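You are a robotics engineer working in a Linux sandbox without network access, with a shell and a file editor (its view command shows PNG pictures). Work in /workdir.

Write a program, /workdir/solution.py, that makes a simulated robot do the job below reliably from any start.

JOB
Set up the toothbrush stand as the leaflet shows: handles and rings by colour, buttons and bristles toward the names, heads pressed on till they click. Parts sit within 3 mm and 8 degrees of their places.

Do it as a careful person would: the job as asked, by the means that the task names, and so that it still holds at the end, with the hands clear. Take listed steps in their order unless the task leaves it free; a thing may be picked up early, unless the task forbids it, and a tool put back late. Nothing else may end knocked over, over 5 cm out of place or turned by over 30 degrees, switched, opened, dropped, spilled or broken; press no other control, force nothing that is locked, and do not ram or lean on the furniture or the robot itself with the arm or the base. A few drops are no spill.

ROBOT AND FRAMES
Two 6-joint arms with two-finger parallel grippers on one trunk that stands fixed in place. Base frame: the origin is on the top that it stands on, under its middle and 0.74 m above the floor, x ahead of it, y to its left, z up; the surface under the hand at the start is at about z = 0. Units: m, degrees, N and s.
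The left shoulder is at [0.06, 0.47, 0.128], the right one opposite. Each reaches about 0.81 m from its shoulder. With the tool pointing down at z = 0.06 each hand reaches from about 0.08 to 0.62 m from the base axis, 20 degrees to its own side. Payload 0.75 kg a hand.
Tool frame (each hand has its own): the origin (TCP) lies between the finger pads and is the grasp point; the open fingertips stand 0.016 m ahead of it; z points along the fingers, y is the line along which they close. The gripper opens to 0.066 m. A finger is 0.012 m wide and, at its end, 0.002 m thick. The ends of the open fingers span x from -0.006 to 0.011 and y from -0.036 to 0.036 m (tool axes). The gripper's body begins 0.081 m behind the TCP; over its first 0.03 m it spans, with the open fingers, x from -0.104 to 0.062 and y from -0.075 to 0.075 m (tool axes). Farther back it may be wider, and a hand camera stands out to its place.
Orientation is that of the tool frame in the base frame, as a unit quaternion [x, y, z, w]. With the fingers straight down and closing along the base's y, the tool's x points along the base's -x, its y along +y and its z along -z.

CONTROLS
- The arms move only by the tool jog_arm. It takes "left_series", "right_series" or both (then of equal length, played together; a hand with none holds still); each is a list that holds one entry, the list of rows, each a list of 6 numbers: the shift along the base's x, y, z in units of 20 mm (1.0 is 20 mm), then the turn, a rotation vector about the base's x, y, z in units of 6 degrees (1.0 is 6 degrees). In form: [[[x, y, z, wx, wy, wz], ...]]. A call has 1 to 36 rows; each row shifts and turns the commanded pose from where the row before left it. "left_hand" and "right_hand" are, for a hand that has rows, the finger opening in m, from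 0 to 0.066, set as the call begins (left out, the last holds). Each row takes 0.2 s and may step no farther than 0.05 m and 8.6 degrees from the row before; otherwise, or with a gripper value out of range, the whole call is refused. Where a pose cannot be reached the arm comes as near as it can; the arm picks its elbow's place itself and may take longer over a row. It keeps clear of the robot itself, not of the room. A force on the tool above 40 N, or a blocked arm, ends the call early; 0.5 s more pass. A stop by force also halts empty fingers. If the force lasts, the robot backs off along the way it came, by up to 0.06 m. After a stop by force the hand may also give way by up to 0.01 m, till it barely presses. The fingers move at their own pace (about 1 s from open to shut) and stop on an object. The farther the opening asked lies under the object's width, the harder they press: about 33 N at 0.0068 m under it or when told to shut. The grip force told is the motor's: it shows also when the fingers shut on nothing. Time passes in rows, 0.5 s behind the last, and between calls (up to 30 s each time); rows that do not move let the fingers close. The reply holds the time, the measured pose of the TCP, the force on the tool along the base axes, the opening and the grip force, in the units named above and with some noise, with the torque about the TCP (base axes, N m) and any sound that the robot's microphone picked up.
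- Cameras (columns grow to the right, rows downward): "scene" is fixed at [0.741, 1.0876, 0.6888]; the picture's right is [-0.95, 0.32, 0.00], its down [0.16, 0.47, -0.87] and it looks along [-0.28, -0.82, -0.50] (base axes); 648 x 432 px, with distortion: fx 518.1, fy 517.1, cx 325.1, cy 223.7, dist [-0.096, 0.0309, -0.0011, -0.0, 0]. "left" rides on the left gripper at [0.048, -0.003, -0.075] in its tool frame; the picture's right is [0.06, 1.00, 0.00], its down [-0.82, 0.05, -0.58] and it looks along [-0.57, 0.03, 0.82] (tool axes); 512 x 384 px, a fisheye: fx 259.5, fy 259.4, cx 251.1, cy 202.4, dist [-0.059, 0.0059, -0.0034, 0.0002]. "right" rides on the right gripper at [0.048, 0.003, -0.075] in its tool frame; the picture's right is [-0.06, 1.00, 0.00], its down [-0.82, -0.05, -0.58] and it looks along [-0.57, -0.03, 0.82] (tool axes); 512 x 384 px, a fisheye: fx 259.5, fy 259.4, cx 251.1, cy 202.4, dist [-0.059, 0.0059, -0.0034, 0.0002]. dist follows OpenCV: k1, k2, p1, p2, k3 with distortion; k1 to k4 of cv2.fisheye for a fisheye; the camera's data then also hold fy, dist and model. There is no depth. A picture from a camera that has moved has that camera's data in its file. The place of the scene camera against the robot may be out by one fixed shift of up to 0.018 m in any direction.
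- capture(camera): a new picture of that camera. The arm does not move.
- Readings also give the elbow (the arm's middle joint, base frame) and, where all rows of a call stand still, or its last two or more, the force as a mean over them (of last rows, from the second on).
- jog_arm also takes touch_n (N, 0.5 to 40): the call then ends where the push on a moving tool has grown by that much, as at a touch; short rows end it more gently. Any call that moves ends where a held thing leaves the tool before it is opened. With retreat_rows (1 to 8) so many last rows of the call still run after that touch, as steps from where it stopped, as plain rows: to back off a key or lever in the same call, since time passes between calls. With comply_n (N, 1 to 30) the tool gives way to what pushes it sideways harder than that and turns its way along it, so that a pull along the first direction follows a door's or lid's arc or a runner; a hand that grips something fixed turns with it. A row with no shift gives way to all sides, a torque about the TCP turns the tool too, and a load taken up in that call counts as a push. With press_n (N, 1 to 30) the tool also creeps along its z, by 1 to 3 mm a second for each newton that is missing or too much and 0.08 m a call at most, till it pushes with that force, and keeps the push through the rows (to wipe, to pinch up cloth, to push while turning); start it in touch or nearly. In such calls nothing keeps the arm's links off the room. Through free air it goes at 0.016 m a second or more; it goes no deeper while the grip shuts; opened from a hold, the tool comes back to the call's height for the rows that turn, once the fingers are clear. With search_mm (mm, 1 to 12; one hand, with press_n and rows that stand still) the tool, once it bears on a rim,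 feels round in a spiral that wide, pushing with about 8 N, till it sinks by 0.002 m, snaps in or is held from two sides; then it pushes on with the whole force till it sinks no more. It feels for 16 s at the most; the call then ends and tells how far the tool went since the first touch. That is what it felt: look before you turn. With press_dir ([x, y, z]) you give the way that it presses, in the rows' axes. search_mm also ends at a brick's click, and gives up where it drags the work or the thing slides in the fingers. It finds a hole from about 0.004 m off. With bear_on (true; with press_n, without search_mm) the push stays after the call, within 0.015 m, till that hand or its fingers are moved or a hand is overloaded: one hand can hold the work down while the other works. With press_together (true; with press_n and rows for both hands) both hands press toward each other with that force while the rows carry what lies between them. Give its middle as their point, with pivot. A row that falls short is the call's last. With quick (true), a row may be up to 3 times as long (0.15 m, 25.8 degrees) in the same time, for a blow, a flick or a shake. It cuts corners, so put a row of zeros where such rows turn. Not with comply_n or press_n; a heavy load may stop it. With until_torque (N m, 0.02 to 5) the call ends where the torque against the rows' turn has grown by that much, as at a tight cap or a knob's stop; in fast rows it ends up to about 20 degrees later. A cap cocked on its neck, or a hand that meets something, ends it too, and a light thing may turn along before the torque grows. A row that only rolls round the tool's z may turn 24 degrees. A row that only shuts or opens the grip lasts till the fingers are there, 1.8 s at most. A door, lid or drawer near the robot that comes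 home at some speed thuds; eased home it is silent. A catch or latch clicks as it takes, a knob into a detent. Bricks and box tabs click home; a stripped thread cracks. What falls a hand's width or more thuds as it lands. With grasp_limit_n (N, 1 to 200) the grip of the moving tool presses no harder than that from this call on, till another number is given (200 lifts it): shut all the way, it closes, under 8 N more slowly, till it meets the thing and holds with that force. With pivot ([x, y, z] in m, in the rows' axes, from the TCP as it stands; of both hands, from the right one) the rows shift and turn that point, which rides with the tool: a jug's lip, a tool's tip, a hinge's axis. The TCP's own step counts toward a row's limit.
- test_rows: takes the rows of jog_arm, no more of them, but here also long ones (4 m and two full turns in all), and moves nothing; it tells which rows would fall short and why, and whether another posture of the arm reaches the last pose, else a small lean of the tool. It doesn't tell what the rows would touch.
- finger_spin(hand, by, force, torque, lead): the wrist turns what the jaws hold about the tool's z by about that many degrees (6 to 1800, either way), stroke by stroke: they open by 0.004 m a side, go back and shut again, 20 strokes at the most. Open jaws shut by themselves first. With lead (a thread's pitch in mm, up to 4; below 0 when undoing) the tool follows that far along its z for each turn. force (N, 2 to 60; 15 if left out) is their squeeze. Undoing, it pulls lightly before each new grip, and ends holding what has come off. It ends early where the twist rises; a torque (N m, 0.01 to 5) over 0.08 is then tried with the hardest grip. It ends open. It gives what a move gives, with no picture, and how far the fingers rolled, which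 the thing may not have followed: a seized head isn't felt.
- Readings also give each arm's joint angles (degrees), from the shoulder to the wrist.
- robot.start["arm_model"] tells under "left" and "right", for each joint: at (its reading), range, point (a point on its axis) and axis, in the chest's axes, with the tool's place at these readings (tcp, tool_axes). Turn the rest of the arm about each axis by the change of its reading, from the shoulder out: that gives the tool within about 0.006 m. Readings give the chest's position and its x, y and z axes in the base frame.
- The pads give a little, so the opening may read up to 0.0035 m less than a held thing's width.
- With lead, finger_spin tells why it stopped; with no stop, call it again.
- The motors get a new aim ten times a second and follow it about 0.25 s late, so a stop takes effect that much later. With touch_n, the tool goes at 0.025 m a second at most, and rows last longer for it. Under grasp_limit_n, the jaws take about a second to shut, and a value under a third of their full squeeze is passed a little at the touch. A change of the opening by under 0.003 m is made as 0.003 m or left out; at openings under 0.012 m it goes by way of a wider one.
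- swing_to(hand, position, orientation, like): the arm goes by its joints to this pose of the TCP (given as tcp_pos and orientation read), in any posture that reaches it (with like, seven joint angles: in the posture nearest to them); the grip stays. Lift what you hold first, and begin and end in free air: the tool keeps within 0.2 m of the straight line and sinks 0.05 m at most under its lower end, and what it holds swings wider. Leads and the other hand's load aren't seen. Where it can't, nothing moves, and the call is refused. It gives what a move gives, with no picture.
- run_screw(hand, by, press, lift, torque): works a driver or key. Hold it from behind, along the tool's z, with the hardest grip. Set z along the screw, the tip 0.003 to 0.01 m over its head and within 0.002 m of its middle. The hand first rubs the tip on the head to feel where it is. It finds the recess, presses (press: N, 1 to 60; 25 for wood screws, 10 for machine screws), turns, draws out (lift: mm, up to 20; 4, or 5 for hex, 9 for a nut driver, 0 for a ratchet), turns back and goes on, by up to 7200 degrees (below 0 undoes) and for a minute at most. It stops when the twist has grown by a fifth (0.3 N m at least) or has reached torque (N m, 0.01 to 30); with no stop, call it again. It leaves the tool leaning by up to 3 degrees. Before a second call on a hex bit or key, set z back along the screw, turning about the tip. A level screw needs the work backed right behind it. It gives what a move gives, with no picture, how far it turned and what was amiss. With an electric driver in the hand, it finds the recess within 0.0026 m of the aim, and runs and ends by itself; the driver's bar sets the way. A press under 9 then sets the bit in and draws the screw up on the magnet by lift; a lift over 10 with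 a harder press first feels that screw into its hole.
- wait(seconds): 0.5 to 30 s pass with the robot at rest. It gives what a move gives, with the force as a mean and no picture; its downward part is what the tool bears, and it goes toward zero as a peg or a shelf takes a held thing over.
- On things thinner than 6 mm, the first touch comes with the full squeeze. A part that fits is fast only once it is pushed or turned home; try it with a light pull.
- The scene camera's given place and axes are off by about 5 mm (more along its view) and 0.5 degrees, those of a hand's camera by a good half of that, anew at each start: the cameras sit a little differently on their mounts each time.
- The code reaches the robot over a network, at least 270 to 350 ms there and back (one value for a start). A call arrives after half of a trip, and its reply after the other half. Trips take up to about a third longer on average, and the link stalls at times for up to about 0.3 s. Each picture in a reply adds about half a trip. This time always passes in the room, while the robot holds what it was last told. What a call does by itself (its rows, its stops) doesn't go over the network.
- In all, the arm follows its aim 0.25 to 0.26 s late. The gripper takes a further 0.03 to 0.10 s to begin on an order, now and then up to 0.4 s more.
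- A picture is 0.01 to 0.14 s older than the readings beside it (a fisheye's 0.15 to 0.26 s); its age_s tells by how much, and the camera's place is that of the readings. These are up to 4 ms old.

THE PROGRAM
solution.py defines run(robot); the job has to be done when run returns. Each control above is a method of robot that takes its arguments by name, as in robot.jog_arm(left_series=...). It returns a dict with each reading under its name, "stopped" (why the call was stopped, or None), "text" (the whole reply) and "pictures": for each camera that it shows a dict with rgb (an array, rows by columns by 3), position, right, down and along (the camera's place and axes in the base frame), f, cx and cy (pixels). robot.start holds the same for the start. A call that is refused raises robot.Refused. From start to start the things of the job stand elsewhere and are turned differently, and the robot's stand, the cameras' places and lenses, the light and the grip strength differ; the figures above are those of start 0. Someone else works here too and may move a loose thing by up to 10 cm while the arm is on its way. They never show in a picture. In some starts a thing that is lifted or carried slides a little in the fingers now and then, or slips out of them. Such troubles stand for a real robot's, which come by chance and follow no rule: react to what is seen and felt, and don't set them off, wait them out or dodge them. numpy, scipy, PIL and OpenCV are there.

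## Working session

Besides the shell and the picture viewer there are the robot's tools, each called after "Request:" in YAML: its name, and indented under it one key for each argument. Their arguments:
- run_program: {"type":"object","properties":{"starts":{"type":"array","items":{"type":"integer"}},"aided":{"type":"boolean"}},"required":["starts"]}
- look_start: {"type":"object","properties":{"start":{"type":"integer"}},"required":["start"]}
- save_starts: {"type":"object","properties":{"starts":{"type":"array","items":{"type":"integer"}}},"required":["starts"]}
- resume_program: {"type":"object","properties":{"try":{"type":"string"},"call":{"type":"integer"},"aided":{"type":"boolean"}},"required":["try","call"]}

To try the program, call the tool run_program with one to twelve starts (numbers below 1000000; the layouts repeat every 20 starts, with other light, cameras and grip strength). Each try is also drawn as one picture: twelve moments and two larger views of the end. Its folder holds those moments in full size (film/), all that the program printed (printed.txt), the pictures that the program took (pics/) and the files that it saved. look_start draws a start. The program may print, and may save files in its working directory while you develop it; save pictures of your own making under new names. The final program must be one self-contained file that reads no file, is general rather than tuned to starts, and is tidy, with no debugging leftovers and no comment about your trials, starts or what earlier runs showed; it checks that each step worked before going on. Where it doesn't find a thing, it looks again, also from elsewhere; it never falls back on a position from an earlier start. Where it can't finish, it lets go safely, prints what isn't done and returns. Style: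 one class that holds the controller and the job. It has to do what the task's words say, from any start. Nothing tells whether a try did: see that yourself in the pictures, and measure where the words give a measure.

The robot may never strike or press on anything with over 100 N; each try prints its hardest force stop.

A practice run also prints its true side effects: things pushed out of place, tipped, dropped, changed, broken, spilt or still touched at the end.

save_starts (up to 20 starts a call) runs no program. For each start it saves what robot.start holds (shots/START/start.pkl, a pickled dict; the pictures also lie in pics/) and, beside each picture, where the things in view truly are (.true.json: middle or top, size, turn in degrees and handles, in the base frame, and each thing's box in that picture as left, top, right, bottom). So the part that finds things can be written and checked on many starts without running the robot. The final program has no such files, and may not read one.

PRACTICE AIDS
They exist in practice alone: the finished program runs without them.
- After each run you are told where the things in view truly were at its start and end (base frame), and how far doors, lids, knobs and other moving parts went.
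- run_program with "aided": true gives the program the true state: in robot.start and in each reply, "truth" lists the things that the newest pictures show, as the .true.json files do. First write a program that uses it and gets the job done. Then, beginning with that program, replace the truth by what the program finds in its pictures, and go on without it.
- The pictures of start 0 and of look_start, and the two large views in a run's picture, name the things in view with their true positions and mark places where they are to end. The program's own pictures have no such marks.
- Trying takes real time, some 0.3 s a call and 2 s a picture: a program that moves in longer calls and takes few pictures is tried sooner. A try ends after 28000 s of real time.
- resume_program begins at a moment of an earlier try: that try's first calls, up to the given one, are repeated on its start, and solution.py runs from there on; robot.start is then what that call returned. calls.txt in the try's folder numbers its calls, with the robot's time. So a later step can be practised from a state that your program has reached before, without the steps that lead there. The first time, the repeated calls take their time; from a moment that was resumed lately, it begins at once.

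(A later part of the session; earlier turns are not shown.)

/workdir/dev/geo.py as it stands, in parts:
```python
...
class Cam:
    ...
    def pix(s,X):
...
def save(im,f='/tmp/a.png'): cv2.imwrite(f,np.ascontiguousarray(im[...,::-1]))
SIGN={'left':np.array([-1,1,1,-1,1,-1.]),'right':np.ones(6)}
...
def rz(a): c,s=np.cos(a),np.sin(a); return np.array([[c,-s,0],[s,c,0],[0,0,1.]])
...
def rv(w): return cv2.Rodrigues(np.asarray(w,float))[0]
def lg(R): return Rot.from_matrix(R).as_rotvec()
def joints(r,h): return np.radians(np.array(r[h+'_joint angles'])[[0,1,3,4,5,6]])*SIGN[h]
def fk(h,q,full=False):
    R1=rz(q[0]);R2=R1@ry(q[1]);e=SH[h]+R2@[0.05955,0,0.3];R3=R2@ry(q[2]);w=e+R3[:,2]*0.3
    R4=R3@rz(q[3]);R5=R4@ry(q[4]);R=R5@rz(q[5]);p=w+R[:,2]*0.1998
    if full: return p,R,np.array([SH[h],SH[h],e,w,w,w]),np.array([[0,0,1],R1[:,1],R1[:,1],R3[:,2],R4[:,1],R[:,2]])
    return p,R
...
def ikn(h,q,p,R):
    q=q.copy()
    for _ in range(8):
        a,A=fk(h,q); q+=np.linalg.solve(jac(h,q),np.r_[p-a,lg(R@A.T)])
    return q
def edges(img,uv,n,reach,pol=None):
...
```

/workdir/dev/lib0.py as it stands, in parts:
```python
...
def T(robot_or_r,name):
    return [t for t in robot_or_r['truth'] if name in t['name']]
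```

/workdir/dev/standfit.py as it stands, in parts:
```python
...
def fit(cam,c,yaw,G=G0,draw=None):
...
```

Request:
run_program:
  starts: [10,11,17]
  aided: true

```text
start 10: the program ran to its end; ended at 666 s after 364 calls; force stops 5, the hardest at 49 N; side effects: none; picture: runs/004_start10/film.png
truly, at the start (base frame, m): toothbrush stand middle [0.399, 0.021, 0.015], turned 75.0 degrees; teal brush handle middle [0.416, -0.254, 0.08], turned 72.0 degrees; teal marker ring middle [0.538, 0.298, 0.016], turned 92.0 degrees; blue brush handle middle [0.535, -0.262, 0.08], turned 95.0 degrees; blue marker ring middle [0.241, 0.17, 0.004], turned 94.0 degrees; pink brush handle middle [0.356, -0.249, 0.08], turned 80.0 degrees; pink marker ring middle [0.577, 0.293, 0.016], turned 59.0 degrees; yellow brush handle middle [0.475, -0.258, 0.08], turned 102.0 degrees; yellow marker ring middle [0.527, 0.144, 0.004], turned -164.0 degrees; green rinse cup middle [0.48, 0.495, 0.038], turned 28.0 degrees; fresh brush head middle [0.599, 0.355, 0.052], turned 92.0 degrees; fresh brush head middle [0.539, 0.354, 0.052], turned 92.0 degrees; fresh brush head middle [0.479, 0.352, 0.052], turned 92.0 degrees; fresh brush head middle [0.419, 0.35, 0.052], turned 92.0 degrees; leaflet middle [0.182, -0.077, 0.133], turned 96.0 degrees; handle block middle [0.446, -0.256, 0.012], turned 86.0 degrees
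truly, at the end (base frame, m): toothbrush stand middle [0.409, 0.015, 0.015], turned 75.0 degrees; teal brush handle middle [0.416, -0.254, 0.08], turned 72.0 degrees; teal marker ring middle [0.538, 0.298, 0.016], turned 92.0 degrees; blue brush handle middle [0.535, -0.262, 0.08], turned 95.0 degrees; blue marker ring middle [0.241, 0.17, 0.004], turned 94.0 degrees; pink brush handle middle [0.355, -0.249, 0.08], turned 79.0 degrees; pink marker ring middle [0.577, 0.293, 0.016], turned 59.0 degrees; yellow brush handle middle [0.475, -0.258, 0.08], turned 102.0 degrees; yellow marker ring middle [0.527, 0.144, 0.004], turned -164.0 degrees; green rinse cup middle [0.48, 0.495, 0.038], turned 28.0 degrees; fresh brush head middle [0.599, 0.355, 0.052], turned 92.0 degrees; fresh brush head middle [0.539, 0.354, 0.052], turned 92.0 degrees; fresh brush head middle [0.479, 0.352, 0.052], turned 92.0 degrees; fresh brush head middle [0.419, 0.35, 0.052], turned 92.0 degrees; peg board middle [0.508, 0.325, 0.014], turned 92.0 degrees; handle block middle [0.446, -0.256, 0.012], turned 86.0 degrees
.1   2.4 -10.1] deg [ 1.7  0.4 -0.2] None [-6.0, 5.5, -4.2] [43.7, 25.6, 0.0, 56.9, 0.2, 92.7, -10.3] [] 594.5
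go left [0.4182 0.1215 0.223 ] err mm [ 1.   3.1 -5.8] deg [ 1.5  0.1 -0.2] None [-7.8, 8.1, -4.5] [43.8, 25.6, 0.0, 56.1, 0.2, 93.1, -10.2] [] 596.4
go left [0.4182 0.1195 0.223 ] err mm [ 1.1  3.2 -6.2] deg [ 1.5  0.3 -0.2] None [-6.8, 7.9, -4.0] [44.0, 26.0, 0.0, 55.5, 0.2, 93.3, -10.0] [] 597.9
go left [0.4182 0.1175 0.223 ] err mm [ 1.5  2.2 -7. ] deg [ 1.5  0.3 -0.2] None [-8.1, 7.6, -4.7] [44.2, 26.6, 0.0, 54.8, 0.2, 93.5, -9.8] [] 599.3
go left [0.4182 0.1175 0.227 ] err mm [ 1.4  2.2 -7. ] deg [ 1.4  0.2 -0.2] None [-7.0, 9.3, -4.9] [44.2, 26.7, 0.0, 53.7, 0.2, 94.4, -9.8] [] 601.3
go left [0.4182 0.1175 0.231 ] err mm [ 1.7  2.1 -6.4] deg [ 1.5  0.3 -0.2] None [-7.7, 7.2, -5.2] [44.2, 27.0, 0.0, 52.4, 0.2, 95.4, -9.8] [] 602.8
go left [0.4182 0.1175 0.235 ] err mm [ 0.9  2.6 -6.2] deg [ 1.4  0.2 -0.2] None [-7.9, 9.0, -5.5] [44.2, 27.0, 0.0, 51.6, 0.2, 96.2, -9.8] [] 604.2
go left [0.4182 0.1175 0.239 ] err mm [ 1.4  2.1 -6.1] deg [ 1.4  0.2 -0.2] None [-7.6, 8.3, -5.5] [44.2, 27.4, 0.0, 50.1, 0.2, 97.3, -9.8] [] 606.2
go left [0.4182 0.1175 0.243 ] err mm [ 1.7  1.9 -6.3] deg [ 1.4  0.2 -0.2] None [-8.3, 9.0, -5.4] [44.2, 27.8, 0.0, 48.8, 0.1, 98.3, -9.8] [] 607.7
go left [0.4182 0.1175 0.247 ] err mm [ 1.4  2.1 -6.2] deg [ 1.4  0.2 -0.2] None [-7.9, 9.1, -5.8] [44.2, 28.0, 0.0, 47.6, 0.1, 99.3, -9.8] [] 609.1
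go left [0.4182 0.1175 0.243 ] err mm [ 2.6  1.  -2.1] deg [ 1.1 -0.2 -0.2] None [2.4, -1.6, 3.0] [44.2, 28.0, 0.0, 47.6, 0.1, 98.7, -9.8] [] 611.1
go left [0.4182 0.1175 0.239 ] err mm [ 3.1  0.8 -6.8] deg [ 1.4  0.2 -0.2] None [5.6, -4.4, 4.5] [44.2, 28.0, 0.0, 49.3, 0.2, 97.5, -9.8] [] 612.6
go left [0.4182 0.1175 0.235 ] err mm [ 3.2  0.3 -9.1] deg [ 1.6  0.3 -0.2] None [7.2, -5.6, 4.1] [44.2, 28.0, 0.0, 50.4, 0.2, 96.6, -9.8] [] 614.1
go left [0.4182 0.1175 0.231 ] err mm [  3.5   0.2 -12.2] deg [ 1.8  0.6 -0.2] None [8.6, -8.2, 3.6] [44.2, 28.0, 0.0, 51.8, 0.2, 95.6, -9.8] [] 616.1
go left [0.4182 0.1175 0.227 ] err mm [  3.1   0.3 -13.4] deg [ 1.9  0.7 -0.2] None [10.0, -8.7, 3.7] [44.2, 28.0, 0.0, 52.9, 0.2, 94.8, -9.8] [] 617.6
go left [0.4182 0.1175 0.223 ] err mm [  3.3   0.4 -14.1] deg [ 1.9  0.7 -0.2] None [10.1, -8.9, 4.0] [44.2, 27.7, 0.0, 54.2, 0.2, 93.6, -9.7] [] 619.1
go left [0.3233 0.2767 0.33  ] err mm [ 2.3 -1.  -3.9] deg [1.4 0.3 0.2] None [3.4, -5.0, 4.9] [33.5, -15.4, 0.0, 89.5, 4.5, 87.8, -15.8] [] 662.5

start 11: the program ran to its end; ended at 589 s after 349 calls; force stops 0; side effects: none; picture: runs/004_start11/film.png
truly, at the start (base frame, m): toothbrush stand middle [0.171, -0.017, 0.015], turned -96.0 degrees; teal brush handle middle [0.174, 0.231, 0.08], turned -122.0 degrees; teal marker ring middle [0.12, -0.278, 0.016], turned -90.0 degrees; blue brush handle middle [0.06, 0.268, 0.08], turned -99.0 degrees; blue marker ring middle [0.27, -0.091, 0.004], turned -166.0 degrees; pink brush handle middle [0.231, 0.212, 0.08], turned -114.0 degrees; pink marker ring middle [0.174, -0.223, 0.004], turned -54.0 degrees; yellow brush handle middle [0.117, 0.25, 0.08], turned -92.0 degrees; yellow marker ring middle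 [0.299, -0.204, 0.004], turned 170.0 degrees; green rinse cup middle [0.242, -0.455, 0.038], turned 162.0 degrees; fresh brush head middle [0.058, -0.333, 0.052], turned -90.0 degrees; fresh brush head middle [0.118, -0.333, 0.052], turned -90.0 degrees; fresh brush head middle [0.178, -0.333, 0.052], turned -90.0 degrees; fresh brush head middle [0.238, -0.333, 0.052], turned -90.0 degrees; peg board middle [0.15, -0.305, 0.014], turned -90.0 degrees; leaflet middle [0.451, -0.096, 0.133], turned -93.0 degrees
truly, at the end (base frame, m): toothbrush stand middle [0.171, -0.017, 0.015], turned -96.0 degrees; teal brush handle middle [0.174, 0.231, 0.08], turned -122.0 degrees; teal marker ring middle [0.12, -0.278, 0.016], turned -90.0 degrees; blue brush handle middle [0.06, 0.268, 0.08], turned -99.0 degrees; blue marker ring middle [0.27, -0.091, 0.004], turned -166.0 degrees; pink brush handle middle [0.231, 0.212, 0.08], turned -114.0 degrees; pink marker ring middle [0.174, -0.223, 0.004], turned -54.0 degrees; yellow brush handle middle [0.117, 0.25, 0.08], turned -92.0 degrees; yellow marker ring middle [0.299, -0.204, 0.004], turned 170.0 degrees; green rinse cup middle [0.242, -0.455, 0.038], turned 162.0 degrees; fresh brush head middle [0.058, -0.333, 0.052], turned -90.0 degrees; fresh brush head middle [0.118, -0.333, 0.052], turned -90.0 degrees; fresh brush head middle [0.178, -0.333, 0.052], turned -90.0 degrees; fresh brush head middle [0.238, -0.333, 0.052], turned -90.0 degrees; peg board middle [0.15, -0.305, 0.014], turned -90.0 degrees
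48 0.1549] err mm [-1.1  4.3 -7.7] deg [ 0.7  1.  -0.1] None [-4.2, 6.2, -2.3] [63.7, 20.9, 0.0, 77.2, 6.4, 75.9, -39.2] [] 514.4
go left [0.2549 0.0228 0.1549] err mm [-0.4  4.4 -4.6] deg [ 0.4  0.9 -0.2] None [-3.7, 9.6, -2.6] [63.7, 21.0, 0.0, 76.5, 6.4, 76.0, -39.2] [] 516.3
go left [0.2549 0.0208 0.1549] err mm [ 0.2  4.8 -4.6] deg [ 0.4  0.9 -0. ] None [-4.4, 9.4, -3.0] [63.7, 21.4, 0.0, 76.0, 6.4, 76.3, -39.1] [] 517.7
go left [0.2549 0.0188 0.1549] err mm [ 0.7  4.8 -4.4] deg [0.3 1.  0.1] None [-3.8, 9.0, -3.2] [63.8, 21.7, 0.0, 75.3, 6.4, 76.5, -38.9] [] 519.1
go left [0.2549 0.0188 0.1589] err mm [ 0.9  4.6 -5.3] deg [0.4 0.9 0.1] None [-1.7, 6.0, -2.1] [63.8, 21.8, 0.0, 74.7, 6.4, 77.1, -38.9] [] 521.0
go left [0.2549 0.0188 0.1629] err mm [ 0.9  4.3 -5.3] deg [ 0.4  1.1 -0.1] None [-4.4, 8.5, -2.9] [63.8, 21.8, 0.0, 73.9, 6.4, 77.9, -38.8] [] 522.4
go left [0.2549 0.0188 0.1669] err mm [ 0.8  4.5 -6.3] deg [ 0.5  1.  -0.1] None [-3.4, 7.8, -2.6] [63.8, 21.8, 0.0, 73.3, 6.4, 78.7, -38.8] [] 523.9
go left [0.2549 0.0188 0.1709] err mm [ 0.8  4.5 -6.6] deg [ 0.5  1.1 -0.1] None [-3.6, 7.5, -3.4] [63.8, 21.8, 0.0, 72.6, 6.4, 79.4, -38.7] [] 525.8
go left [0.2549 0.0188 0.1749] err mm [ 1.1  3.9 -6.7] deg [ 0.5  1.1 -0.1] None [-1.5, 7.0, -1.8] [63.7, 21.7, 0.0, 71.9, 6.4, 80.1, -38.6] [] 527.2
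go left [0.2549 0.0188 0.1789] err mm [ 1.1  4.3 -7.1] deg [0.6 1.1 0. ] None [-3.7, 7.2, -3.4] [63.7, 21.7, 0.0, 71.2, 6.4, 80.9, -38.5] [] 528.6
go left [0.2549 0.0188 0.1749] err mm [ 1.8  2.8 -3. ] deg [0.1 1.  0.1] None [-1.0, 1.3, 1.0] [63.7, 21.7, 0.0, 71.2, 6.4, 80.4, -38.5] [] 530.6
go left [0.2549 0.0188 0.1709] err mm [ 2.6  1.2 -0.1] deg [-0.3  0.7  0.2] None [2.2, -2.8, 3.4] [63.8, 21.8, 0.0, 71.4, 6.4, 79.7, -38.5] [] 532.0
go left [0.2549 0.0188 0.1669] err mm [2.6 1.  1.1] deg [-0.3  0.7  0.2] None [1.2, -2.5, 3.2] [63.8, 21.8, 0.0, 72.0, 6.4, 79.0, -38.5] [] 533.5
go left [0.2549 0.0188 0.1629] err mm [2.6 1.1 1.5] deg [-0.4  0.6  0.3] None [0.6, -0.9, 2.4] [63.8, 21.8, 0.0, 72.7, 6.4, 78.3, -38.5] [] 535.4
go left [0.2549 0.0188 0.1589] err mm [2.3 1.8 1. ] deg [-0.3  0.7  0.3] None [0.8, -0.9, 2.0] [63.8, 21.8, 0.0, 73.6, 6.4, 77.5, -38.5] [] 536.8
go left [0.2549 0.0188 0.1549] err mm [2.2 1.7 1.7] deg [-0.4  0.6  0.4] None [1.7, -1.3, 3.3] [63.8, 21.8, 0.0, 74.2, 6.4, 76.8, -38.5] [] 538.2
go left [0.2548 0.2154 0.33  ] err mm [ 0.5 -2.2 -1.3] deg [-0.   0.4 -0.6] None [3.7, -4.6, 4.5] [48.0, -16.6, 0.0, 90.4, 7.7, 87.9, -21.1] [] 584.6

start 17: the program ran to its end; ended at 612 s after 350 calls; force stops 0; side effects: none; picture: runs/004_start17/film.png
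truly, at the start (base frame, m): toothbrush stand middle [0.384, -0.036, 0.015], turned 88.0 degrees; teal brush handle middle [0.423, -0.306, 0.08], turned 89.0 degrees; teal marker ring middle [0.487, 0.095, 0.004], turned 141.0 degrees; blue brush handle middle [0.54, -0.278, 0.08], turned 112.0 degrees; blue marker ring middle [0.298, 0.168, 0.004], turned 169.0 degrees; pink brush handle middle [0.364, -0.32, 0.08], turned 97.0 degrees; pink marker ring middle [0.49, 0.154, 0.004], turned -121.0 degrees; yellow brush handle middle [0.481, -0.292, 0.08], turned 119.0 degrees; yellow marker ring middle [0.34, 0.262, 0.016], turned -18.0 degrees; green rinse cup middle [0.315, 0.458, 0.038], turned 43.0 degrees; fresh brush head middle [0.501, 0.3, 0.052], turned 87.0 degrees; fresh brush head middle [0.441, 0.304, 0.052], turned 87.0 degrees; fresh brush head middle [0.381, 0.308, 0.052], turned 87.0 degrees; fresh brush head middle [0.321, 0.311, 0.052], turned 87.0 degrees; peg board middle [0.407, 0.278, 0.014], turned 87.0 degrees; leaflet middle [0.186, -0.125, 0.133], turned 88.0 degrees
truly, at the end (base frame, m): toothbrush stand middle [0.384, -0.036, 0.015], turned 88.0 degrees; teal brush handle middle [0.423, -0.306, 0.08], turned 89.0 degrees; teal marker ring middle [0.487, 0.095, 0.004], turned 141.0 degrees; blue brush handle middle [0.54, -0.278, 0.08], turned 112.0 degrees; blue marker ring middle [0.298, 0.168, 0.004], turned 169.0 degrees; pink brush handle middle [0.364, -0.32, 0.08], turned 97.0 degrees; pink marker ring middle [0.49, 0.154, 0.004], turned -121.0 degrees; yellow brush handle middle [0.481, -0.292, 0.08], turned 119.0 degrees; yellow marker ring middle [0.34, 0.262, 0.016], turned -18.0 degrees; green rinse cup middle [0.315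, 0.458, 0.038], turned 43.0 degrees; fresh brush head middle [0.501, 0.3, 0.052], turned 87.0 degrees; fresh brush head middle [0.441, 0.304, 0.052], turned 87.0 degrees; fresh brush head middle [0.381, 0.308, 0.052], turned 87.0 degrees; fresh brush head middle [0.321, 0.311, 0.052], turned 87.0 degrees; handle block middle [0.452, -0.299, 0.012], turned 103.0 degrees; peg board middle [0.407, 0.278, 0.014], turned 87.0 degrees
None [-7.2, 10.7, -4.2] [56.3, 35.4, 0.0, 45.2, 0.3, 101.9, -28.7] [] 537.1
go left [0.3429 0.0423 0.1917] err mm [ 0.1  2.1 -4.3] deg [ 0.4  1.5 -0.2] None [-6.4, 10.7, -4.3] [56.3, 35.8, 0.0, 44.5, 0.3, 102.1, -28.7] [] 539.1
go left [0.3429 0.0403 0.1917] err mm [ 0.8  2.9 -3.3] deg [ 0.5  1.4 -0.2] None [-7.2, 11.5, -3.8] [56.3, 36.4, 0.0, 43.3, 0.3, 102.7, -28.7] [] 540.5
go left [0.3429 0.0383 0.1917] err mm [ 0.9  3.1 -3.9] deg [ 0.5  1.4 -0.1] None [-6.3, 11.6, -4.6] [56.4, 36.9, 0.0, 42.5, 0.3, 103.0, -28.5] [] 541.9
go left [0.3429 0.0383 0.1957] err mm [ 1.1  2.8 -4.5] deg [ 0.5  1.4 -0.1] None [-6.2, 10.9, -5.3] [56.4, 37.2, 0.0, 41.3, 0.3, 104.0, -28.4] [] 543.8
go left [0.3429 0.0383 0.1997] err mm [ 1.1  2.5 -4.5] deg [ 0.5  1.4 -0.1] None [-7.8, 12.0, -5.3] [56.4, 37.6, 0.0, 39.8, 0.3, 105.1, -28.4] [] 545.3
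go left [0.3429 0.0383 0.2037] err mm [ 1.1  2.2 -4.2] deg [ 0.5  1.4 -0. ] None [-7.1, 12.0, -4.5] [56.4, 38.1, 0.0, 38.1, 0.3, 106.3, -28.4] [] 546.7
go left [0.3429 0.0383 0.2077] err mm [ 1.   2.3 -4.1] deg [ 0.3  1.4 -0.1] None [-8.4, 12.1, -5.5] [56.4, 38.4, 0.0, 36.7, 0.3, 107.3, -28.4] [] 548.6
go left [0.3429 0.0383 0.2117] err mm [ 1.2  2.3 -4.4] deg [ 0.5  1.4 -0.1] None [-6.1, 12.6, -5.9] [56.4, 39.0, 0.0, 35.0, 0.3, 108.5, -28.4] [] 550.0
go left [0.3429 0.0383 0.2157] err mm [ 1.2  2.3 -5. ] deg [ 0.5  1.4 -0.1] None [-7.6, 11.2, -4.9] [56.4, 39.5, 0.0, 33.2, 0.3, 109.7, -28.4] [] 551.5
go left [0.3429 0.0383 0.2117] err mm [ 2.1  0.6 -6.8] deg [ 0.5  1.4 -0.1] None [3.9, -5.7, 2.7] [56.4, 39.6, 0.0, 34.3, 0.3, 108.6, -28.4] [] 553.4
go left [0.3429 0.0383 0.2077] err mm [  2.5   0.  -10.7] deg [ 0.9  1.7 -0.1] None [2.2, -2.3, 0.0] [56.4, 39.6, 0.0, 35.9, 0.3, 107.5, -28.4] [] 554.8
go left [0.3429 0.0383 0.2037] err mm [  2.8   0.  -13.6] deg [1.1 1.9 0. ] None [9.6, -12.5, 4.4] [56.4, 39.6, 0.0, 37.2, 0.3, 106.5, -28.4] [] 556.2
go left [0.3429 0.0383 0.1997] err mm [  2.6   0.2 -14.6] deg [1.3 1.9 0. ] None [9.0, -13.2, 3.8] [56.4, 39.0, 0.0, 39.3, 0.3, 105.1, -28.4] [] 558.1
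go left [0.3429 0.0383 0.1957] err mm [  2.5   0.4 -14.8] deg [1.3 1.9 0. ] None [9.3, -12.6, 3.3] [56.4, 38.7, 0.0, 40.7, 0.3, 104.0, -28.4] [] 559.6
go left [0.3429 0.0383 0.1917] err mm [  2.7   0.4 -14.1] deg [1.3 1.9 0. ] None [8.9, -14.0, 4.2] [56.4, 38.5, 0.0, 41.7, 0.3, 103.2, -28.4] [] 561.0
go left [0.3342 0.2352 0.33  ] err mm [ 1.4 -2.8 -5.3] deg [ 0.1  1.3 -0.9] None [3.8, -3.9, 3.1] [37.2, -9.0, 0.0, 83.5, 6.5, 87.3, -16.4] [] 608.3
```

```bash
cd /workdir; grep -v "^go" runs/004_start10/printed.txt | grep -iv "^left_\|^chest\|torque\|elbow\|finger_f\|width" | head -50 | cut -c1-250; sed -i 's/^G0=.*/G0=np.array([-0.125,-0.07,-0.015,0.04,0.112,0.0144,0.0244])/' dev/standfit.py
cat > dev/cal1.py <<'E'
from standfit import *
import sys
for s in(10,11,17):
    D=pickle.load(open(f'runs/004_start{s}/log.pkl','rb'));out=[]
    for e in D['log']:
        if e['c'] is None or e['tag']=='open': continue
        h=e['h'];st=[t for t in e['c']['truth'] if 'stand' in t['name']]
        if not st: continue
        st=st[0];cam=Cam(e['c']['pictures'][h]);c=np.array(st['centre'])+[0,0,.015]
        f=fit(cam,c,np.radians(st['yaw']))
        if f is None: continue
        out.append(dict(h=h,tag=e['tag'],r=e['r'],cmd=e['cmd'],cp=cam.p,cR=cam.R,f=f,c=c,yaw=st['yaw']))
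    pickle.dump(out,open(f'/tmp/fit{s}.pkl','wb'))
    print(s,len(out),np.round([o['f']['inl'] for o in out],1))
E
time python3 dev/cal1.py
```

```text
clock: 38.1
right_tcp_pos: [0.4037, -0.0176, 0.0474]
right_orientation: [0.139, 0.988, 0.004, 0.062]
right_ft_force: [6.7, 10.2, 3.2]
right_joint angles: [54.9, 46.5, 0.0, 52.3, -6.3, 77.7, 72.1]
right joints allow a turn about the tool's z of: [100.0, -240.0]
stops so far: 1, the hardest at 44 N
stopped in row 27 (right hand): the force on the tool passed its limit at 44 N (the readings are from after the stop); the commanded pose is now the measured one
clock: 40.1
right_tcp_pos: [0.3989, -0.0201, 0.0516]
right_orientation: [0.098, 0.991, 0.045, 0.08]
right_ft_force: [-6.7, -9.7, -0.7]
right_joint angles: [55.0, 40.4, 0.0, 63.0, -5.9, 67.6, 68.1]
right joints allow a turn about the tool's z of: [100.0, -240.0]
stops so far: 2, the hardest at 49 N
stopped in row 4 (right hand): the force on the tool passed its limit at 49 N (the readings are from after the stop); the commanded pose is now the measured one
clock: 44.0
right_tcp_pos: [0.4087, -0.0146, 0.0381]
right_orientation: [0.732, 0.678, -0.043, 0.048]
right_ft_force: [1.3, 0.6, 0.5]
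right_joint angles: [54.1, 63.6, 0.0, 21.0, -4.5, 101.3, 147.8]
right hand out of reach, approached as far as the arm can: row 13 (row 13: joint 2 at its end (1 is at the shoulder); short by 0.018 m and 6.0 degrees)
right joints allow a turn about the tool's z of: [20.0, -320.0]
the right upper arm leant on something, up to 8 N
stops so far: 3, the hardest at 49 N
stopped in row 13 (right hand): the force on the tool passed its limit at 40 N (the readings are from after the stop); the commanded pose is now the measured one
clock: 67.6
right_tcp_pos: [0.4177, -0.0636, 0.0251]
right_orientation: [0.828, 0.553, 0.083, -0.031]
right_ft_force: [-0.9, 0.1, 2.0]
right_joint angles: [48.2, 36.8, 0.0, 74.9, 1.2, 58.2, 160.1]
right joints allow a turn about the tool's z of: [10.0, -330.0]
stops so far: 4, the hardest at 49 N
stopped in row 14 (right hand): the force on the tool passed its limit at 40 N (the readings are from after the stop); the commanded pose is now the measured one
clock: 79.7
right_tcp_pos: [0.4151, -0.0683, 0.0254]
right_orientation: [0.837, 0.537, 0.094, -0.051]
right_ft_force: [5.2, 4.8, -6.5]
right_joint angles: [47.5, 34.7, 0.0, 78.8, 3.5, 54.5, 160.3]
right joints allow a turn about the tool's z of: [10.0, -330.0]
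stops so far: 5, the hardest at 49 N
stopped in row 14 (right hand): the force on the tool passed its limit at 42 N (the readings are from after the stop); the commanded pose is now the measured one
10 108 [1.  1.  1.  1.  1.  1.  1.  1.  1.  1.  1.  1.  1.  1.  1.  1.  1.  1.  1.  1.  1.  1.  1.  1.  1.  1.  1.  1.  1.  1.  1.  1.  1.  1.  1.  1.  1.  1.  1.
 1.  1.  1.  1.  1.  1.  1.  1.  1.  1.  1.  1.  1.  1.  1.  1.  1.  1.  1.  0.7 1.  1.  1.  1.  1.  1.  1.  1.  1.  1.  1.  1.  1.  1.  1.  1.  1.  1.  1.
 1.  1.  1.  1.  1.  1.  1.  1.  1.  1.  1.  1.  1.  1.  1.  1.  1.  1.  1.  1.  1.  1.  1.  1.  1.  1.  1.  1.  1.  1. ]
11 108 [1.  1.  1.  1.  1.  1.  1.  1.  1.  1.  1.  1.  1.  1.  1.  1.  1.  1.  1.  1.  1.  1.  1.  1.  1.  1.  1.  1.  1.  1.  0.9 1.  1.  1.  1.  1.  1.  1.  1.
 1.  1.  1.  1.  1.  1.  1.  1.  1.  1.  1.  1.  1.  1.  1.  1.  1.  1.  1.  1.  1.  1.  1.  1.  1.  1.  1.  1.  1.  1.  1.  1.  1.  1.  1.  1.  1.  1.  1.
 1.  1.  1.  1.  1.  1.  1.  1.  1.  1.  1.  1.  1.  1.  1.  1.  1.  1.  1.  1.  1.  1.  1.  1.  1.  1.  1.  1.  1.  1. ]
17 108 [1. 1. 1. 1. 1. 1. 1. 1. 1. 1. 1. 1. 1. 1. 1. 1. 1. 1. 1. 1. 1. 1. 1. 1. 1. 1. 1. 1. 1. 1. 1. 1. 1. 1. 1. 1. 1. 1. 1. 1. 1. 1. 1. 1. 1. 1. 1. 1. 1. 1. 1. 1. 1.
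 1. 1. 1. 1. 1. 1. 1. 1. 1. 1. 1. 1. 1. 1. 1. 1. 1. 1. 1. 1. 1. 1. 1. 1. 1. 1. 1. 1. 1. 1. 1. 1. 1. 1. 1. 1. 1. 1. 1. 1. 1. 1. 1. 1. 1. 1. 1. 1. 1. 1. 1. 1. 1.
 1. 1.]
real	1m1.162s
user	1m0.728s
sys	0m0.992s
```

```bash
cd /workdir; cat > dev/cal2.py <<'E'
from geo import *
MASS=[0.79,0.32,0.41,0.115,0.9]
def grav(h,q):
    p,R,O,A=fk(h,q,True)
    com=[(O[1]+(O[2]-O[1])*.65,1),(O[2]+(O[3]-O[2])*.35,2),(O[2]+(O[3]-O[2])*.85,3),(O[3]+R[:,2]*.045,4),(O[3]+R@[-.012,0,.085],5)]
    t=np.zeros(6)
    for (c,k),m in zip(com,MASS):
        for j in range(k+1): t[j]+=A[j]@np.cross(c-O[j],[0,0,-9.81*m])
    return t
def load(s,h):
    L=[o for o in pickle.load(open(f'/tmp/fit{s}.pkl','rb')) if o['h']==h and o['f']['inl']>.9]
    if s==10: L=[o for o in L if o['r']['clock']>85]
    for o in L:
        r=o['r'];p=np.array(r[h+'_tcp_pos']);R=Rot.from_quat(r[h+'_orientation']).as_matrix()
        o['mp']=R.T@(o['cp']-p);o['mR']=R.T@o['cR']
    mp=np.mean([o['mp'] for o in L],0);mR=Rot.from_matrix([o['mR'] for o in L]).mean().as_matrix()
    for o in L:
        R=o['cR']@mR.T;p=o['cp']-R@mp
        o['q']=ikn(h,joints(o['r'],h),p,R);o['g']=grav(h,o['q']);o['qc']=ikn(h,o['q'],*o['cmd'])
        o['sp']=o['cR'].T@(o['f']['p']-o['cp']);o['sR']=o['cR'].T@o['f']['R']
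    return L,mp,mR
def run(s,h,feat,nf,show=False):
    L,mp,mR=load(s,h)
    def res(x,raw=False):
        out=[];dq=[]
        for o in L:
            q=o['q']+x[:6]+feat(o,x[15:])
            p,R=fk(h,q);cp=p+R@(mp+x[6:9]);cR=R@rv(x[9:12])@mR
            Sp=L[0]['c']+[x[12],x[13],0];SR=rz(np.radians(L[0]['yaw'])+x[14])
            e=np.r_[cp+cR@o['sp']-Sp,lg(cR@o['sR']@SR.T)]
            if raw:
                tR=SR@o['sR'].T;tp=Sp-tR@o['sp'];TR=tR@(rv(x[9:12])@mR).T
                dq.append(ikn(h,q,tp-TR@(mp+x[6:9]),TR)-q)
            out.append(e if raw else np.linalg.solve(np.linalg.cholesky(o['f']['C']+np.diag([.0005]*3+[.003]*3)**2),e))
        if raw: return np.array(out),np.array(dq)
        return np.r_[np.concatenate(out),x[6:9]/.003,x[9:12]/.006,x[12:14]/.0004,x[14]/.005,x[:6]/.05,x[15:]/.1]
    r=least_squares(res,np.zeros(15+nf),x_scale=.01);e,dq=res(r.x,True)
    print(s,h,'off',np.degrees(r.x[:6]).round(2),'mount',(r.x[6:9]*1e3).round(1),np.degrees(r.x[9:12]).round(2),'k',np.degrees(r.x[15:]).round(2))
    print('    rms mm/deg',(e.std(0)*[1e3,1e3,1e3,57,57,57]).round(2),'dq',np.degrees(dq.std(0)).round(2))
    return L,e,dq
if __name__=='__main__':
  for name,feat,nf in[('off',lambda o,k:0,0),('grav',lambda o,k:k*o['g'],6),('grav+sign',lambda o,k:k[:6]*o['g']+k[6:12]*np.tanh((o['q']-o['qc'])/.002),12),('grav+lag',lambda o,k:k[:6]*o['g']+k[6:12]*(o['q']-o['qc'])*57,12),('grav+gsign',lambda o,k:k[:6]*o['g']+k[6:12]*np.tanh(o['g']/.05),12)]:
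    print('---',name)
    for s in(11,17):
        for h in('right','left'): run(s,h,feat,nf)
E
time python3 dev/cal2.py
```

```text
--- off
11 right off [-2.92 -0.16  0.15  3.75  3.84  0.44] mount [ 5.8  2.4 -1.3] [ 0.18 -0.24 -0.02] k []
    rms mm/deg [1.79 6.26 0.89 0.17 0.27 0.16] dq [0.36 1.95 3.55 0.3  1.58 0.37]
11 left off [-0.39  0.7  -0.39  1.9   0.95  1.17] mount [ 2.2  1.2 -4.7] [-0.24 -0.16  0.  ] k []
    rms mm/deg [0.34 0.15 0.55 0.07 0.16 0.08] dq [0.12 0.12 0.18 0.17 0.15 0.15]
17 right off [-0.7  -0.37  0.18  2.85 -1.1  -0.98] mount [-0.1  1.4 -2. ] [-0.28 -0.17 -0.03] k []
    rms mm/deg [0.21 0.24 0.43 0.04 0.18 0.1 ] dq [0.1  0.29 0.56 0.15 0.4  0.16]
17 left off [ 1.36 -0.01 -0.16 -2.49  1.79 -0.87] mount [ 3.   3.4 -6.7] [-0.06 -0.17 -0.05] k []
    rms mm/deg [0.3  0.22 0.34 0.05 0.33 0.05] dq [0.2  0.5  0.94 0.28 0.64 0.11]
--- grav
11 right off [-2.92 -0.35  2.69  3.69  3.99  0.11] mount [6.3 2.2 0.1] [ 0.23 -0.18 -0.02] k [ -0.     0.03  -0.67  -0.84   2.05 -14.65]
    rms mm/deg [1.74 6.17 0.63 0.22 0.31 0.12] dq [0.35 1.97 3.61 0.34 1.64 0.4 ]
11 left off [-0.41  1.21  1.08  1.94  0.94  1.24] mount [ 2.4  1.2 -5.4] [-0.24 -0.13  0.  ] k [-0.   -0.04 -0.37 -0.32  0.06  5.43]
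    rms mm/deg [0.37 0.2  0.38 0.09 0.16 0.08] dq [0.13 0.13 0.22 0.18 0.17 0.16]
17 right off [-0.7  -1.24  1.74  2.85 -1.09 -0.89] mount [-0.3  1.5 -0.2] [-0.26 -0.19 -0.03] k [-0.    0.05 -0.28  0.43  0.59  3.38]
    rms mm/deg [0.24 0.32 0.27 0.06 0.19 0.09] dq [0.11 0.32 0.58 0.14 0.4  0.15]
17 left off [ 1.36  0.53 -1.29 -2.5   1.88 -0.85] mount [ 3.1  3.5 -7.1] [-0.06 -0.18 -0.05] k [ 0.   -0.04  0.21  0.02 -0.34  0.54]
    rms mm/deg [0.33 0.2  0.25 0.05 0.33 0.05] dq [0.2  0.51 0.95 0.28 0.65 0.11]
--- grav+sign
11 right off [-2.87 -0.33  1.97  3.6   3.85  0.64] mount [ 6.   2.2 -0.4] [ 0.2  -0.27 -0.01] k [ -0.     0.01  -0.46  -0.19   1.92 -11.75   0.02  -0.01   0.11   0.13  -0.06   0.41]
    rms mm/deg [1.78 5.99 0.67 0.26 0.3  0.24] dq [0.36 1.95 3.54 0.36 1.62 0.5 ]
11 left off [-0.41  1.19  0.6   1.94  0.9   1.23] mount [ 2.3  1.1 -5.5] [-0.25 -0.11  0.  ] k [-0.   -0.04 -0.26 -0.39  0.03  4.29  0.01  0.   -0.03  0.   -0.01 -0.02]
    rms mm/deg [0.36 0.19 0.36 0.09 0.16 0.07] dq [0.13 0.13 0.22 0.18 0.18 0.15]
17 right off [-0.71 -1.23  1.46  2.88 -1.12 -0.88] mount [-0.2  1.5 -0.2] [-0.27 -0.14 -0.03] k [-0.    0.05 -0.21  0.44  0.54  3.81 -0.   -0.01 -0.03  0.05  0.   -0.04]
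    rms mm/deg [0.23 0.31 0.23 0.07 0.2  0.09] dq [0.11 0.33 0.58 0.15 0.4  0.14]
17 left off [ 1.36  0.5  -1.27 -2.51  1.89 -0.84] mount [ 3.1  3.3 -7. ] [-0.01 -0.18 -0.05] k [-0.   -0.04  0.21 -0.02 -0.37  0.43  0.    0.01  0.   -0.05 -0.03 -0.  ]
    rms mm/deg [0.32 0.2  0.24 0.06 0.33 0.04] dq [0.2  0.51 0.94 0.28 0.65 0.11]
--- grav+lag
11 right off [-2.95 -0.24  2.78  3.71  3.91  0.31] mount [ 5.6  2.6 -0.9] [ 0.15 -0.48 -0.02] k [-0.    0.01 -0.65 -1.23  1.97 -9.13 -0.19  0.04  0.06 -0.44 -0.22  0.29]
    rms mm/deg [1.67 6.13 0.65 0.23 0.31 0.15] dq [0.36 1.94 3.53 0.36 1.6  0.45]
11 left off [-0.41  1.16  0.57  1.94  0.91  1.23] mount [ 2.3  1.1 -5.4] [-0.25 -0.09  0.  ] k [ 0.   -0.04 -0.25 -0.44  0.    3.75  0.02  0.02 -0.01  0.    0.01 -0.07]
    rms mm/deg [0.36 0.18 0.36 0.09 0.16 0.07] dq [0.13 0.13 0.22 0.18 0.18 0.14]
17 right off [-0.71 -1.26  1.59  2.87 -1.07 -0.88] mount [-0.3  1.5 -0.2] [-0.26 -0.21 -0.03] k [-0.    0.06 -0.25  0.8   0.56  3.6  -0.   -0.02 -0.02  0.06 -0.03 -0.09]
    rms mm/deg [0.22 0.31 0.25 0.07 0.2  0.08] dq [0.11 0.33 0.59 0.15 0.41 0.14]
17 left off [ 1.37  0.55 -1.11 -2.52  1.9  -0.84] mount [ 3.   3.3 -7.1] [-0.01 -0.21 -0.05] k [-0.   -0.04  0.16  0.02 -0.29  0.6   0.01  0.01  0.01 -0.07 -0.01  0.  ]
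    rms mm/deg [0.32 0.2  0.24 0.06 0.34 0.04] dq [0.2  0.51 0.95 0.28 0.65 0.12]
--- grav+gsign
11 right off [-2.92 -0.08  0.41  3.69  3.94  0.35] mount [6.  2.2 0. ] [ 0.22 -0.16 -0.02] k [ 0.    0.03 -0.5  -0.08 -1.25 -0.31  0.   -0.31  1.65 -0.15  0.57 -6.43]
    rms mm/deg [1.77 6.01 0.64 0.29 0.3  0.19] dq [0.34 1.97 3.61 0.33 1.69 0.49]
11 left off [-0.41  0.24  0.2   1.94  0.97  1.28] mount [ 2.4  1.1 -5.1] [-0.24 -0.14  0.  ] k [-0.   -0.04 -0.37 -0.44  0.27  0.08 -0.    0.96  0.81  0.02 -0.03  1.59]
    rms mm/deg [0.38 0.2  0.39 0.09 0.16 0.07] dq [0.13 0.13 0.23 0.18 0.18 0.13]
17 right off [-0.71 -0.25  0.36  2.85 -1.08 -0.88] mount [-0.3  1.5 -0.2] [-0.26 -0.21 -0.03] k [ 0.    0.05 -0.3   0.13  0.48  0.04 -0.   -1.    1.45  0.05  0.04  0.8 ]
    rms mm/deg [0.25 0.31 0.27 0.06 0.2  0.08] dq [0.11 0.33 0.58 0.14 0.4  0.14]
17 left off [ 1.36  0.11 -0.27 -2.5   1.89 -0.82] mount [ 3.1  3.5 -7.1] [-0.05 -0.18 -0.05] k [ 0.   -0.04  0.22 -0.11 -0.33  0.01 -0.    0.44 -1.08  0.02 -0.    0.19]
    rms mm/deg [0.32 0.2  0.25 0.06 0.34 0.05] dq [0.2  0.51 0.94 0.28 0.64 0.11]
real	0m21.988s
user	0m29.601s
sys	0m0.107s
```

```bash
cd /workdir
cat > /tmp/t.py <<'E'
import sys; sys.path.insert(0,'dev')
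from geo import *
D=pickle.load(open('runs/004_start17/log.pkl','rb'))
ims=[]
for e in D['log']:
    if e['tag']=='open':
        h=e['h'];print(h,e['r'][h+'_gripper_width'],e['r'][h+'_finger_force'],end='; ')
        if h=='left': ims.append(cv2.resize((255*(e['c']['pictures'][h]['rgb'][100:]/255.)**.6).astype(np.uint8),None,fx=1.5,fy=1.5,interpolation=cv2.INTER_CUBIC))
save(np.vstack([np.hstack(ims[:2]),np.hstack(ims[2:4])]))
E
python3 /tmp/t.py
```

```text
right 0.0661 0.0; right 0.0399 0.0; right 0.0199 0.1; right 0.0 25.2; right 0.0655 0.1; left 0.0661 0.2; left 0.0399 0.1; left 0.0199 0.0; left 0.0 26.2; left 0.0658 0.0; 
```

View /tmp/a.png

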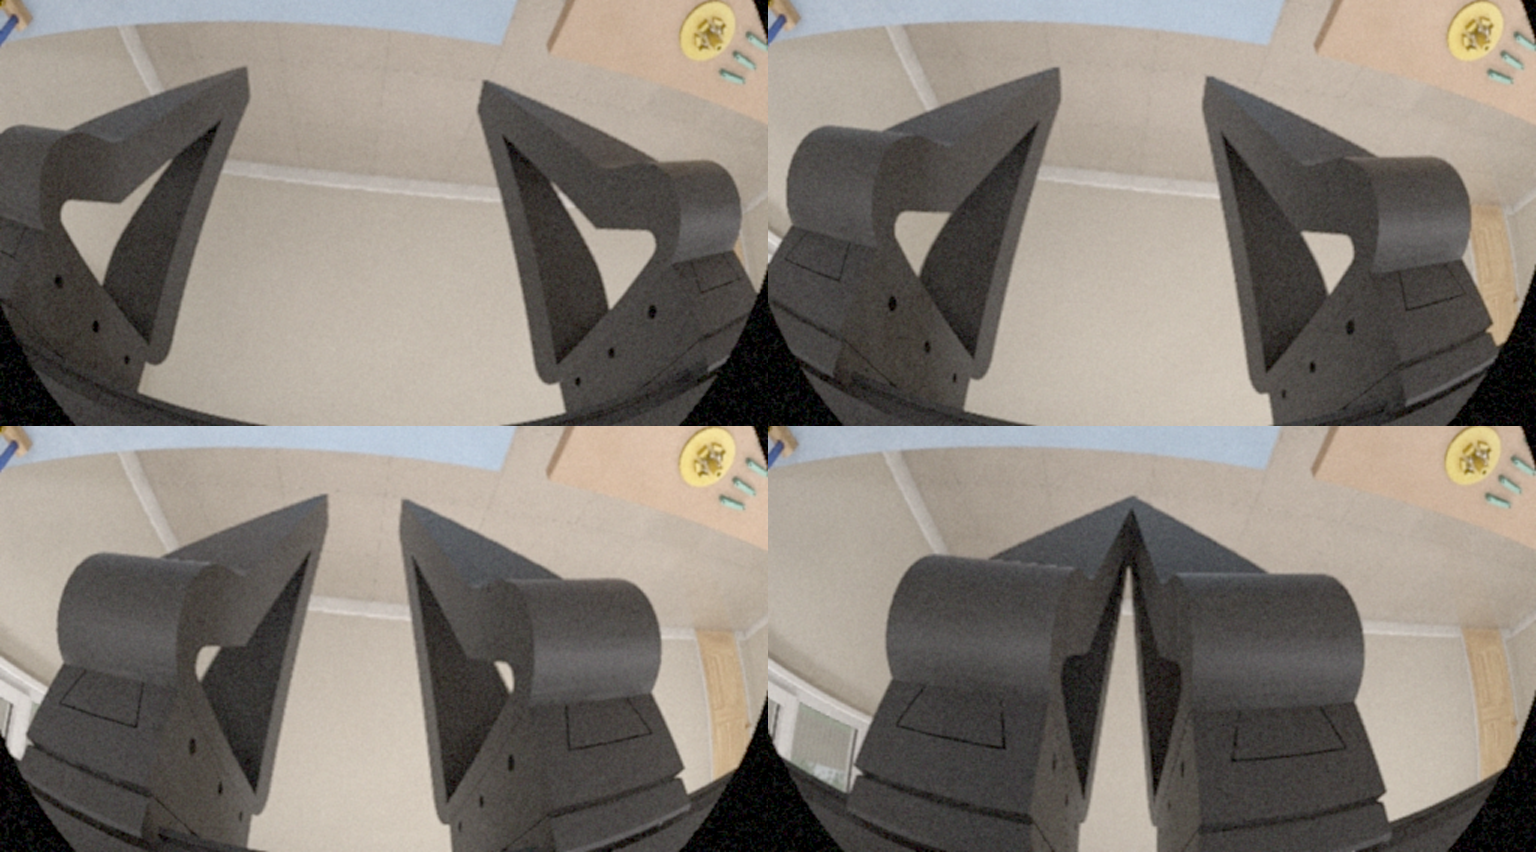

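```bash
cd /workdir; cat > dev/fing.py <<'E'
from cal2 import *
# finger lines, y measured outward from the half opening
F0=np.array([[.0085,0,.016],[-.0015,0,.016],[-.0015,0,.016],[-.012,.006,-.052],[.0085,.001,.016],[.014,.022,-.03]])
def pts(F,w):
    P=[];Tg=[]
    for s in(-1,1):
        for k,(n,a,b) in enumerate(((8,.15,.85),(30,.03,.95),(24,.08,.9))):
            t=np.linspace(a,b,n)[:,None];A,B=F[2*k],F[2*k+1]
            P.append((A+(B-A)*t+[0,w/2,0])*[1,s,1]);Tg.append(np.tile((B-A)*[1,s,1],(n,1)))
    return np.vstack(P),np.vstack(Tg)
V=[];M=[]
for s in(10,11,17):
    D=pickle.load(open(f'runs/004_start{s}/log.pkl','rb'))
    for h in('right','left'):
        L,mp,mR=load(s,h)
        import cal2
        good=[o for o in L if np.linalg.norm(o['f']['p']-o['c'])<.05]
        def res(x):
            out=[]
            for o in good:
                p,R=fk(h,o['q']+x[:6]+x[15:]*o['g']);cp=p+R@(mp+x[6:9]);cR=R@rv(x[9:12])@mR
                e=np.r_[cp+cR@o['sp']-(L[0]['c']+[x[12],x[13],0]),lg(cR@o['sR']@rz(np.radians(L[0]['yaw'])+x[14]).T)]
                out.append(np.linalg.solve(np.linalg.cholesky(o['f']['C']+np.diag([.0004]*3+[.002]*3)**2),e))
            return np.r_[np.concatenate(out),x[6:9]/.004,x[9:12]/.006,x[12:14]/.0004,x[14]/.005,x[:6]/.05,x[15:]/.01]
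        r=least_squares(res,np.zeros(21),x_scale=.01,loss='soft_l1');x=r.x
        print(s,h,np.degrees(x[:6]).round(2),(x[6:9]*1e3).round(1),np.degrees(x[9:12]).round(2),np.degrees(x[15:]).round(2),np.median(abs(r.fun)).round(2),mp)
        M.append((mp+x[6:9],rv(x[9:12])@mR))
        for e in D['log']:
            if e['tag']=='open' and e['h']==h and e['r'][h+'_gripper_width']>.01: V.append((len(M)-1,Cam(e['c']['pictures'][h]),e['r'][h+'_gripper_width']))
x=np.r_[F0.ravel(),np.zeros(6*len(M))]
def pr(x,m,cam,P): y=x[18+6*m:24+6*m]; return cam.pix((P-M[m][0]-y[:3])@(rv(y[3:])@M[m][1]))
for reach in(12,10,6,4,3,2):
    O=[]
    for m,cam,w in V:
        P,Tg=pts(x[:18].reshape(6,3),w);uv=pr(x,m,cam,P);t=pr(x,m,cam,P+Tg*1e-3)-uv;n=np.c_[t[:,1],-t[:,0]];n/=np.linalg.norm(n,axis=1)[:,None]
        d,g=edges(cam.rgb.astype(np.float32),uv,n,reach);O.append((uv+d[:,None]*n,n,g>8))
    def res(x):
        o=[((pr(x,m,cam,pts(x[:18].reshape(6,3),w)[0])-ob)*n).sum(1)[ok] for(m,cam,w),(ob,n,ok) in zip(V,O)]
        return np.r_[np.concatenate(o),(x[:18]-F0.ravel())/.01,(x[18:].reshape(-1,6)/([.0005]*3+[.003]*3)).ravel()]
    r=least_squares(res,x,loss='cauchy',f_scale=reach/5,x_scale=.001);x=r.x
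print((x[:18].reshape(6,3)*1e3).round(2),np.median(abs(r.fun)));print((x[18:].reshape(-1,6)*[1e3,1e3,1e3,57,57,57]).round(2))
ims=[]
for m,cam,w in V[-4:-2]+V[:2]:
    im=cv2.resize(cam.rgb[100:],None,fx=1.5,fy=1.5)
    for u in pr(x,m,cam,pts(x[:18].reshape(6,3),w)[0]): cv2.circle(im,(int(u[0]*1.5+.75),int((u[1]-100)*1.5+.75)),1,(255,0,0),-1)
    ims.append(im)
save(np.vstack([np.hstack(ims[:2]),np.hstack(ims[2:4])]))
E
time python3 dev/fing.py
```

```text
10 right [-1.16  0.13 -0.13  3.25  0.12 -1.07] [ 3.9  2.6 -3. ] [-0.01  0.05 -0.03] [ 0.   -0.02  0.03 -0.18 -0.18 -0.56] 0.36 [ 0.0477  0.0021 -0.0754]
10 left [-0.16  1.15 -1.09  0.77  0.95  2.67] [-1.  -0.9  2.2] [ 0.03 -0.12  0.03] [-0.   -0.07  0.1  -0.39 -0.29  0.01] 0.42 [ 0.0464 -0.0025 -0.0746]
11 right [-2.61 -0.33  0.92  3.34  3.83 -0.89] [ 0.6 -1.2 -1.7] [-0.2  -0.09 -0.01] [-0.    0.02 -0.21  0.17  0.34 -0.05] 0.31 [ 0.0477  0.0021 -0.0755]
11 left [-0.37  0.85  1.35  1.93  0.87  1.23] [ 2.4  1.3 -5.2] [-0.22 -0.14  0.01] [ 0.   -0.02 -0.37 -0.19  0.02  0.1 ] 0.46 [ 0.0463 -0.0025 -0.0746]
17 right [-0.52 -0.47  1.12  2.84 -1.11 -0.98] [-0.2  1.3 -1.8] [-0.29 -0.14 -0.02] [ 0.    0.02 -0.24 -0.    0.34  0.07] 0.37 [ 0.0477  0.0021 -0.0754]
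17 left [ 1.34  0.43 -1.13 -2.46  1.86 -0.97] [ 3.2  3.4 -6.8] [-0.08 -0.22 -0.03] [-0.   -0.04  0.18  0.05 -0.25  0.02] 0.3 [ 0.0463 -0.0025 -0.0746]
[[ 33.44   1.93  15.37]
 [ 33.05   2.69  15.06]
 [ -4.72   3.88 -29.21]
 [-25.93   9.87 -89.28]
 [  8.16   1.41  16.31]
 [ 17.58  22.5  -31.26]] 0.0915972425057553
[[ 0.14 -0.39 -0.03 -0.02 -0.07  0.19]
 [-0.34 -0.6   1.98 -0.31 -0.01  0.02]
 [ 0.08 -0.46 -0.98  0.03  0.01 -0.1 ]
 [-0.16 -0.19  0.34 -0.03  0.04 -0.21]
 [ 0.18 -0.3  -1.58  0.05 -0.04  0.03]
 [-0.1  -0.71 -0.01 -0.26  0.09 -0.3 ]]
real	0m50.344s
user	1m11.335s
sys	0m0.534s
```

```bash
cd /workdir; python3 - <<'E'
s=open('dev/fing.py').read()
s=s.replace("(x[:18]-F0.ravel())/.01,","(x[:18]-F0.ravel())/.01,(x[3:6]-x[6:9])*1e5,[(x[2]-x[5])*1e5,(x[11]+.052)*1e5,(x[14]-x[2])*1e5,(x[17]+.03)*1e5,(x[12]-x[0])*3e3],")
s=s.replace("[.0005]*3+[.003]*3","[.0008]*3+[.003]*3")
open('dev/fing.py','w').write(s)
E
time python3 dev/fing.py | tail -12
```

```text
[[  8.25   0.05  15.47]
 [ -1.6   -0.02  15.47]
 [ -1.6   -0.02  15.47]
 [-26.26   6.9  -52.  ]
 [  8.25   2.    15.47]
 [ 17.3   21.93 -30.  ]] 0.09259708659229517
[[ 0.07 -0.14 -0.08 -0.03 -0.03  0.27]
 [-0.05 -1.02  1.   -0.37  0.01 -0.1 ]
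 [ 0.11 -0.17 -1.07  0.03 -0.   -0.01]
 [-0.17 -0.39  0.37 -0.03  0.03 -0.27]
 [ 0.2  -0.04 -1.61  0.06 -0.06  0.11]
 [-0.16 -0.9  -0.02 -0.22  0.12 -0.36]]
real	0m26.136s
user	0m32.175s
sys	0m0.275s
```

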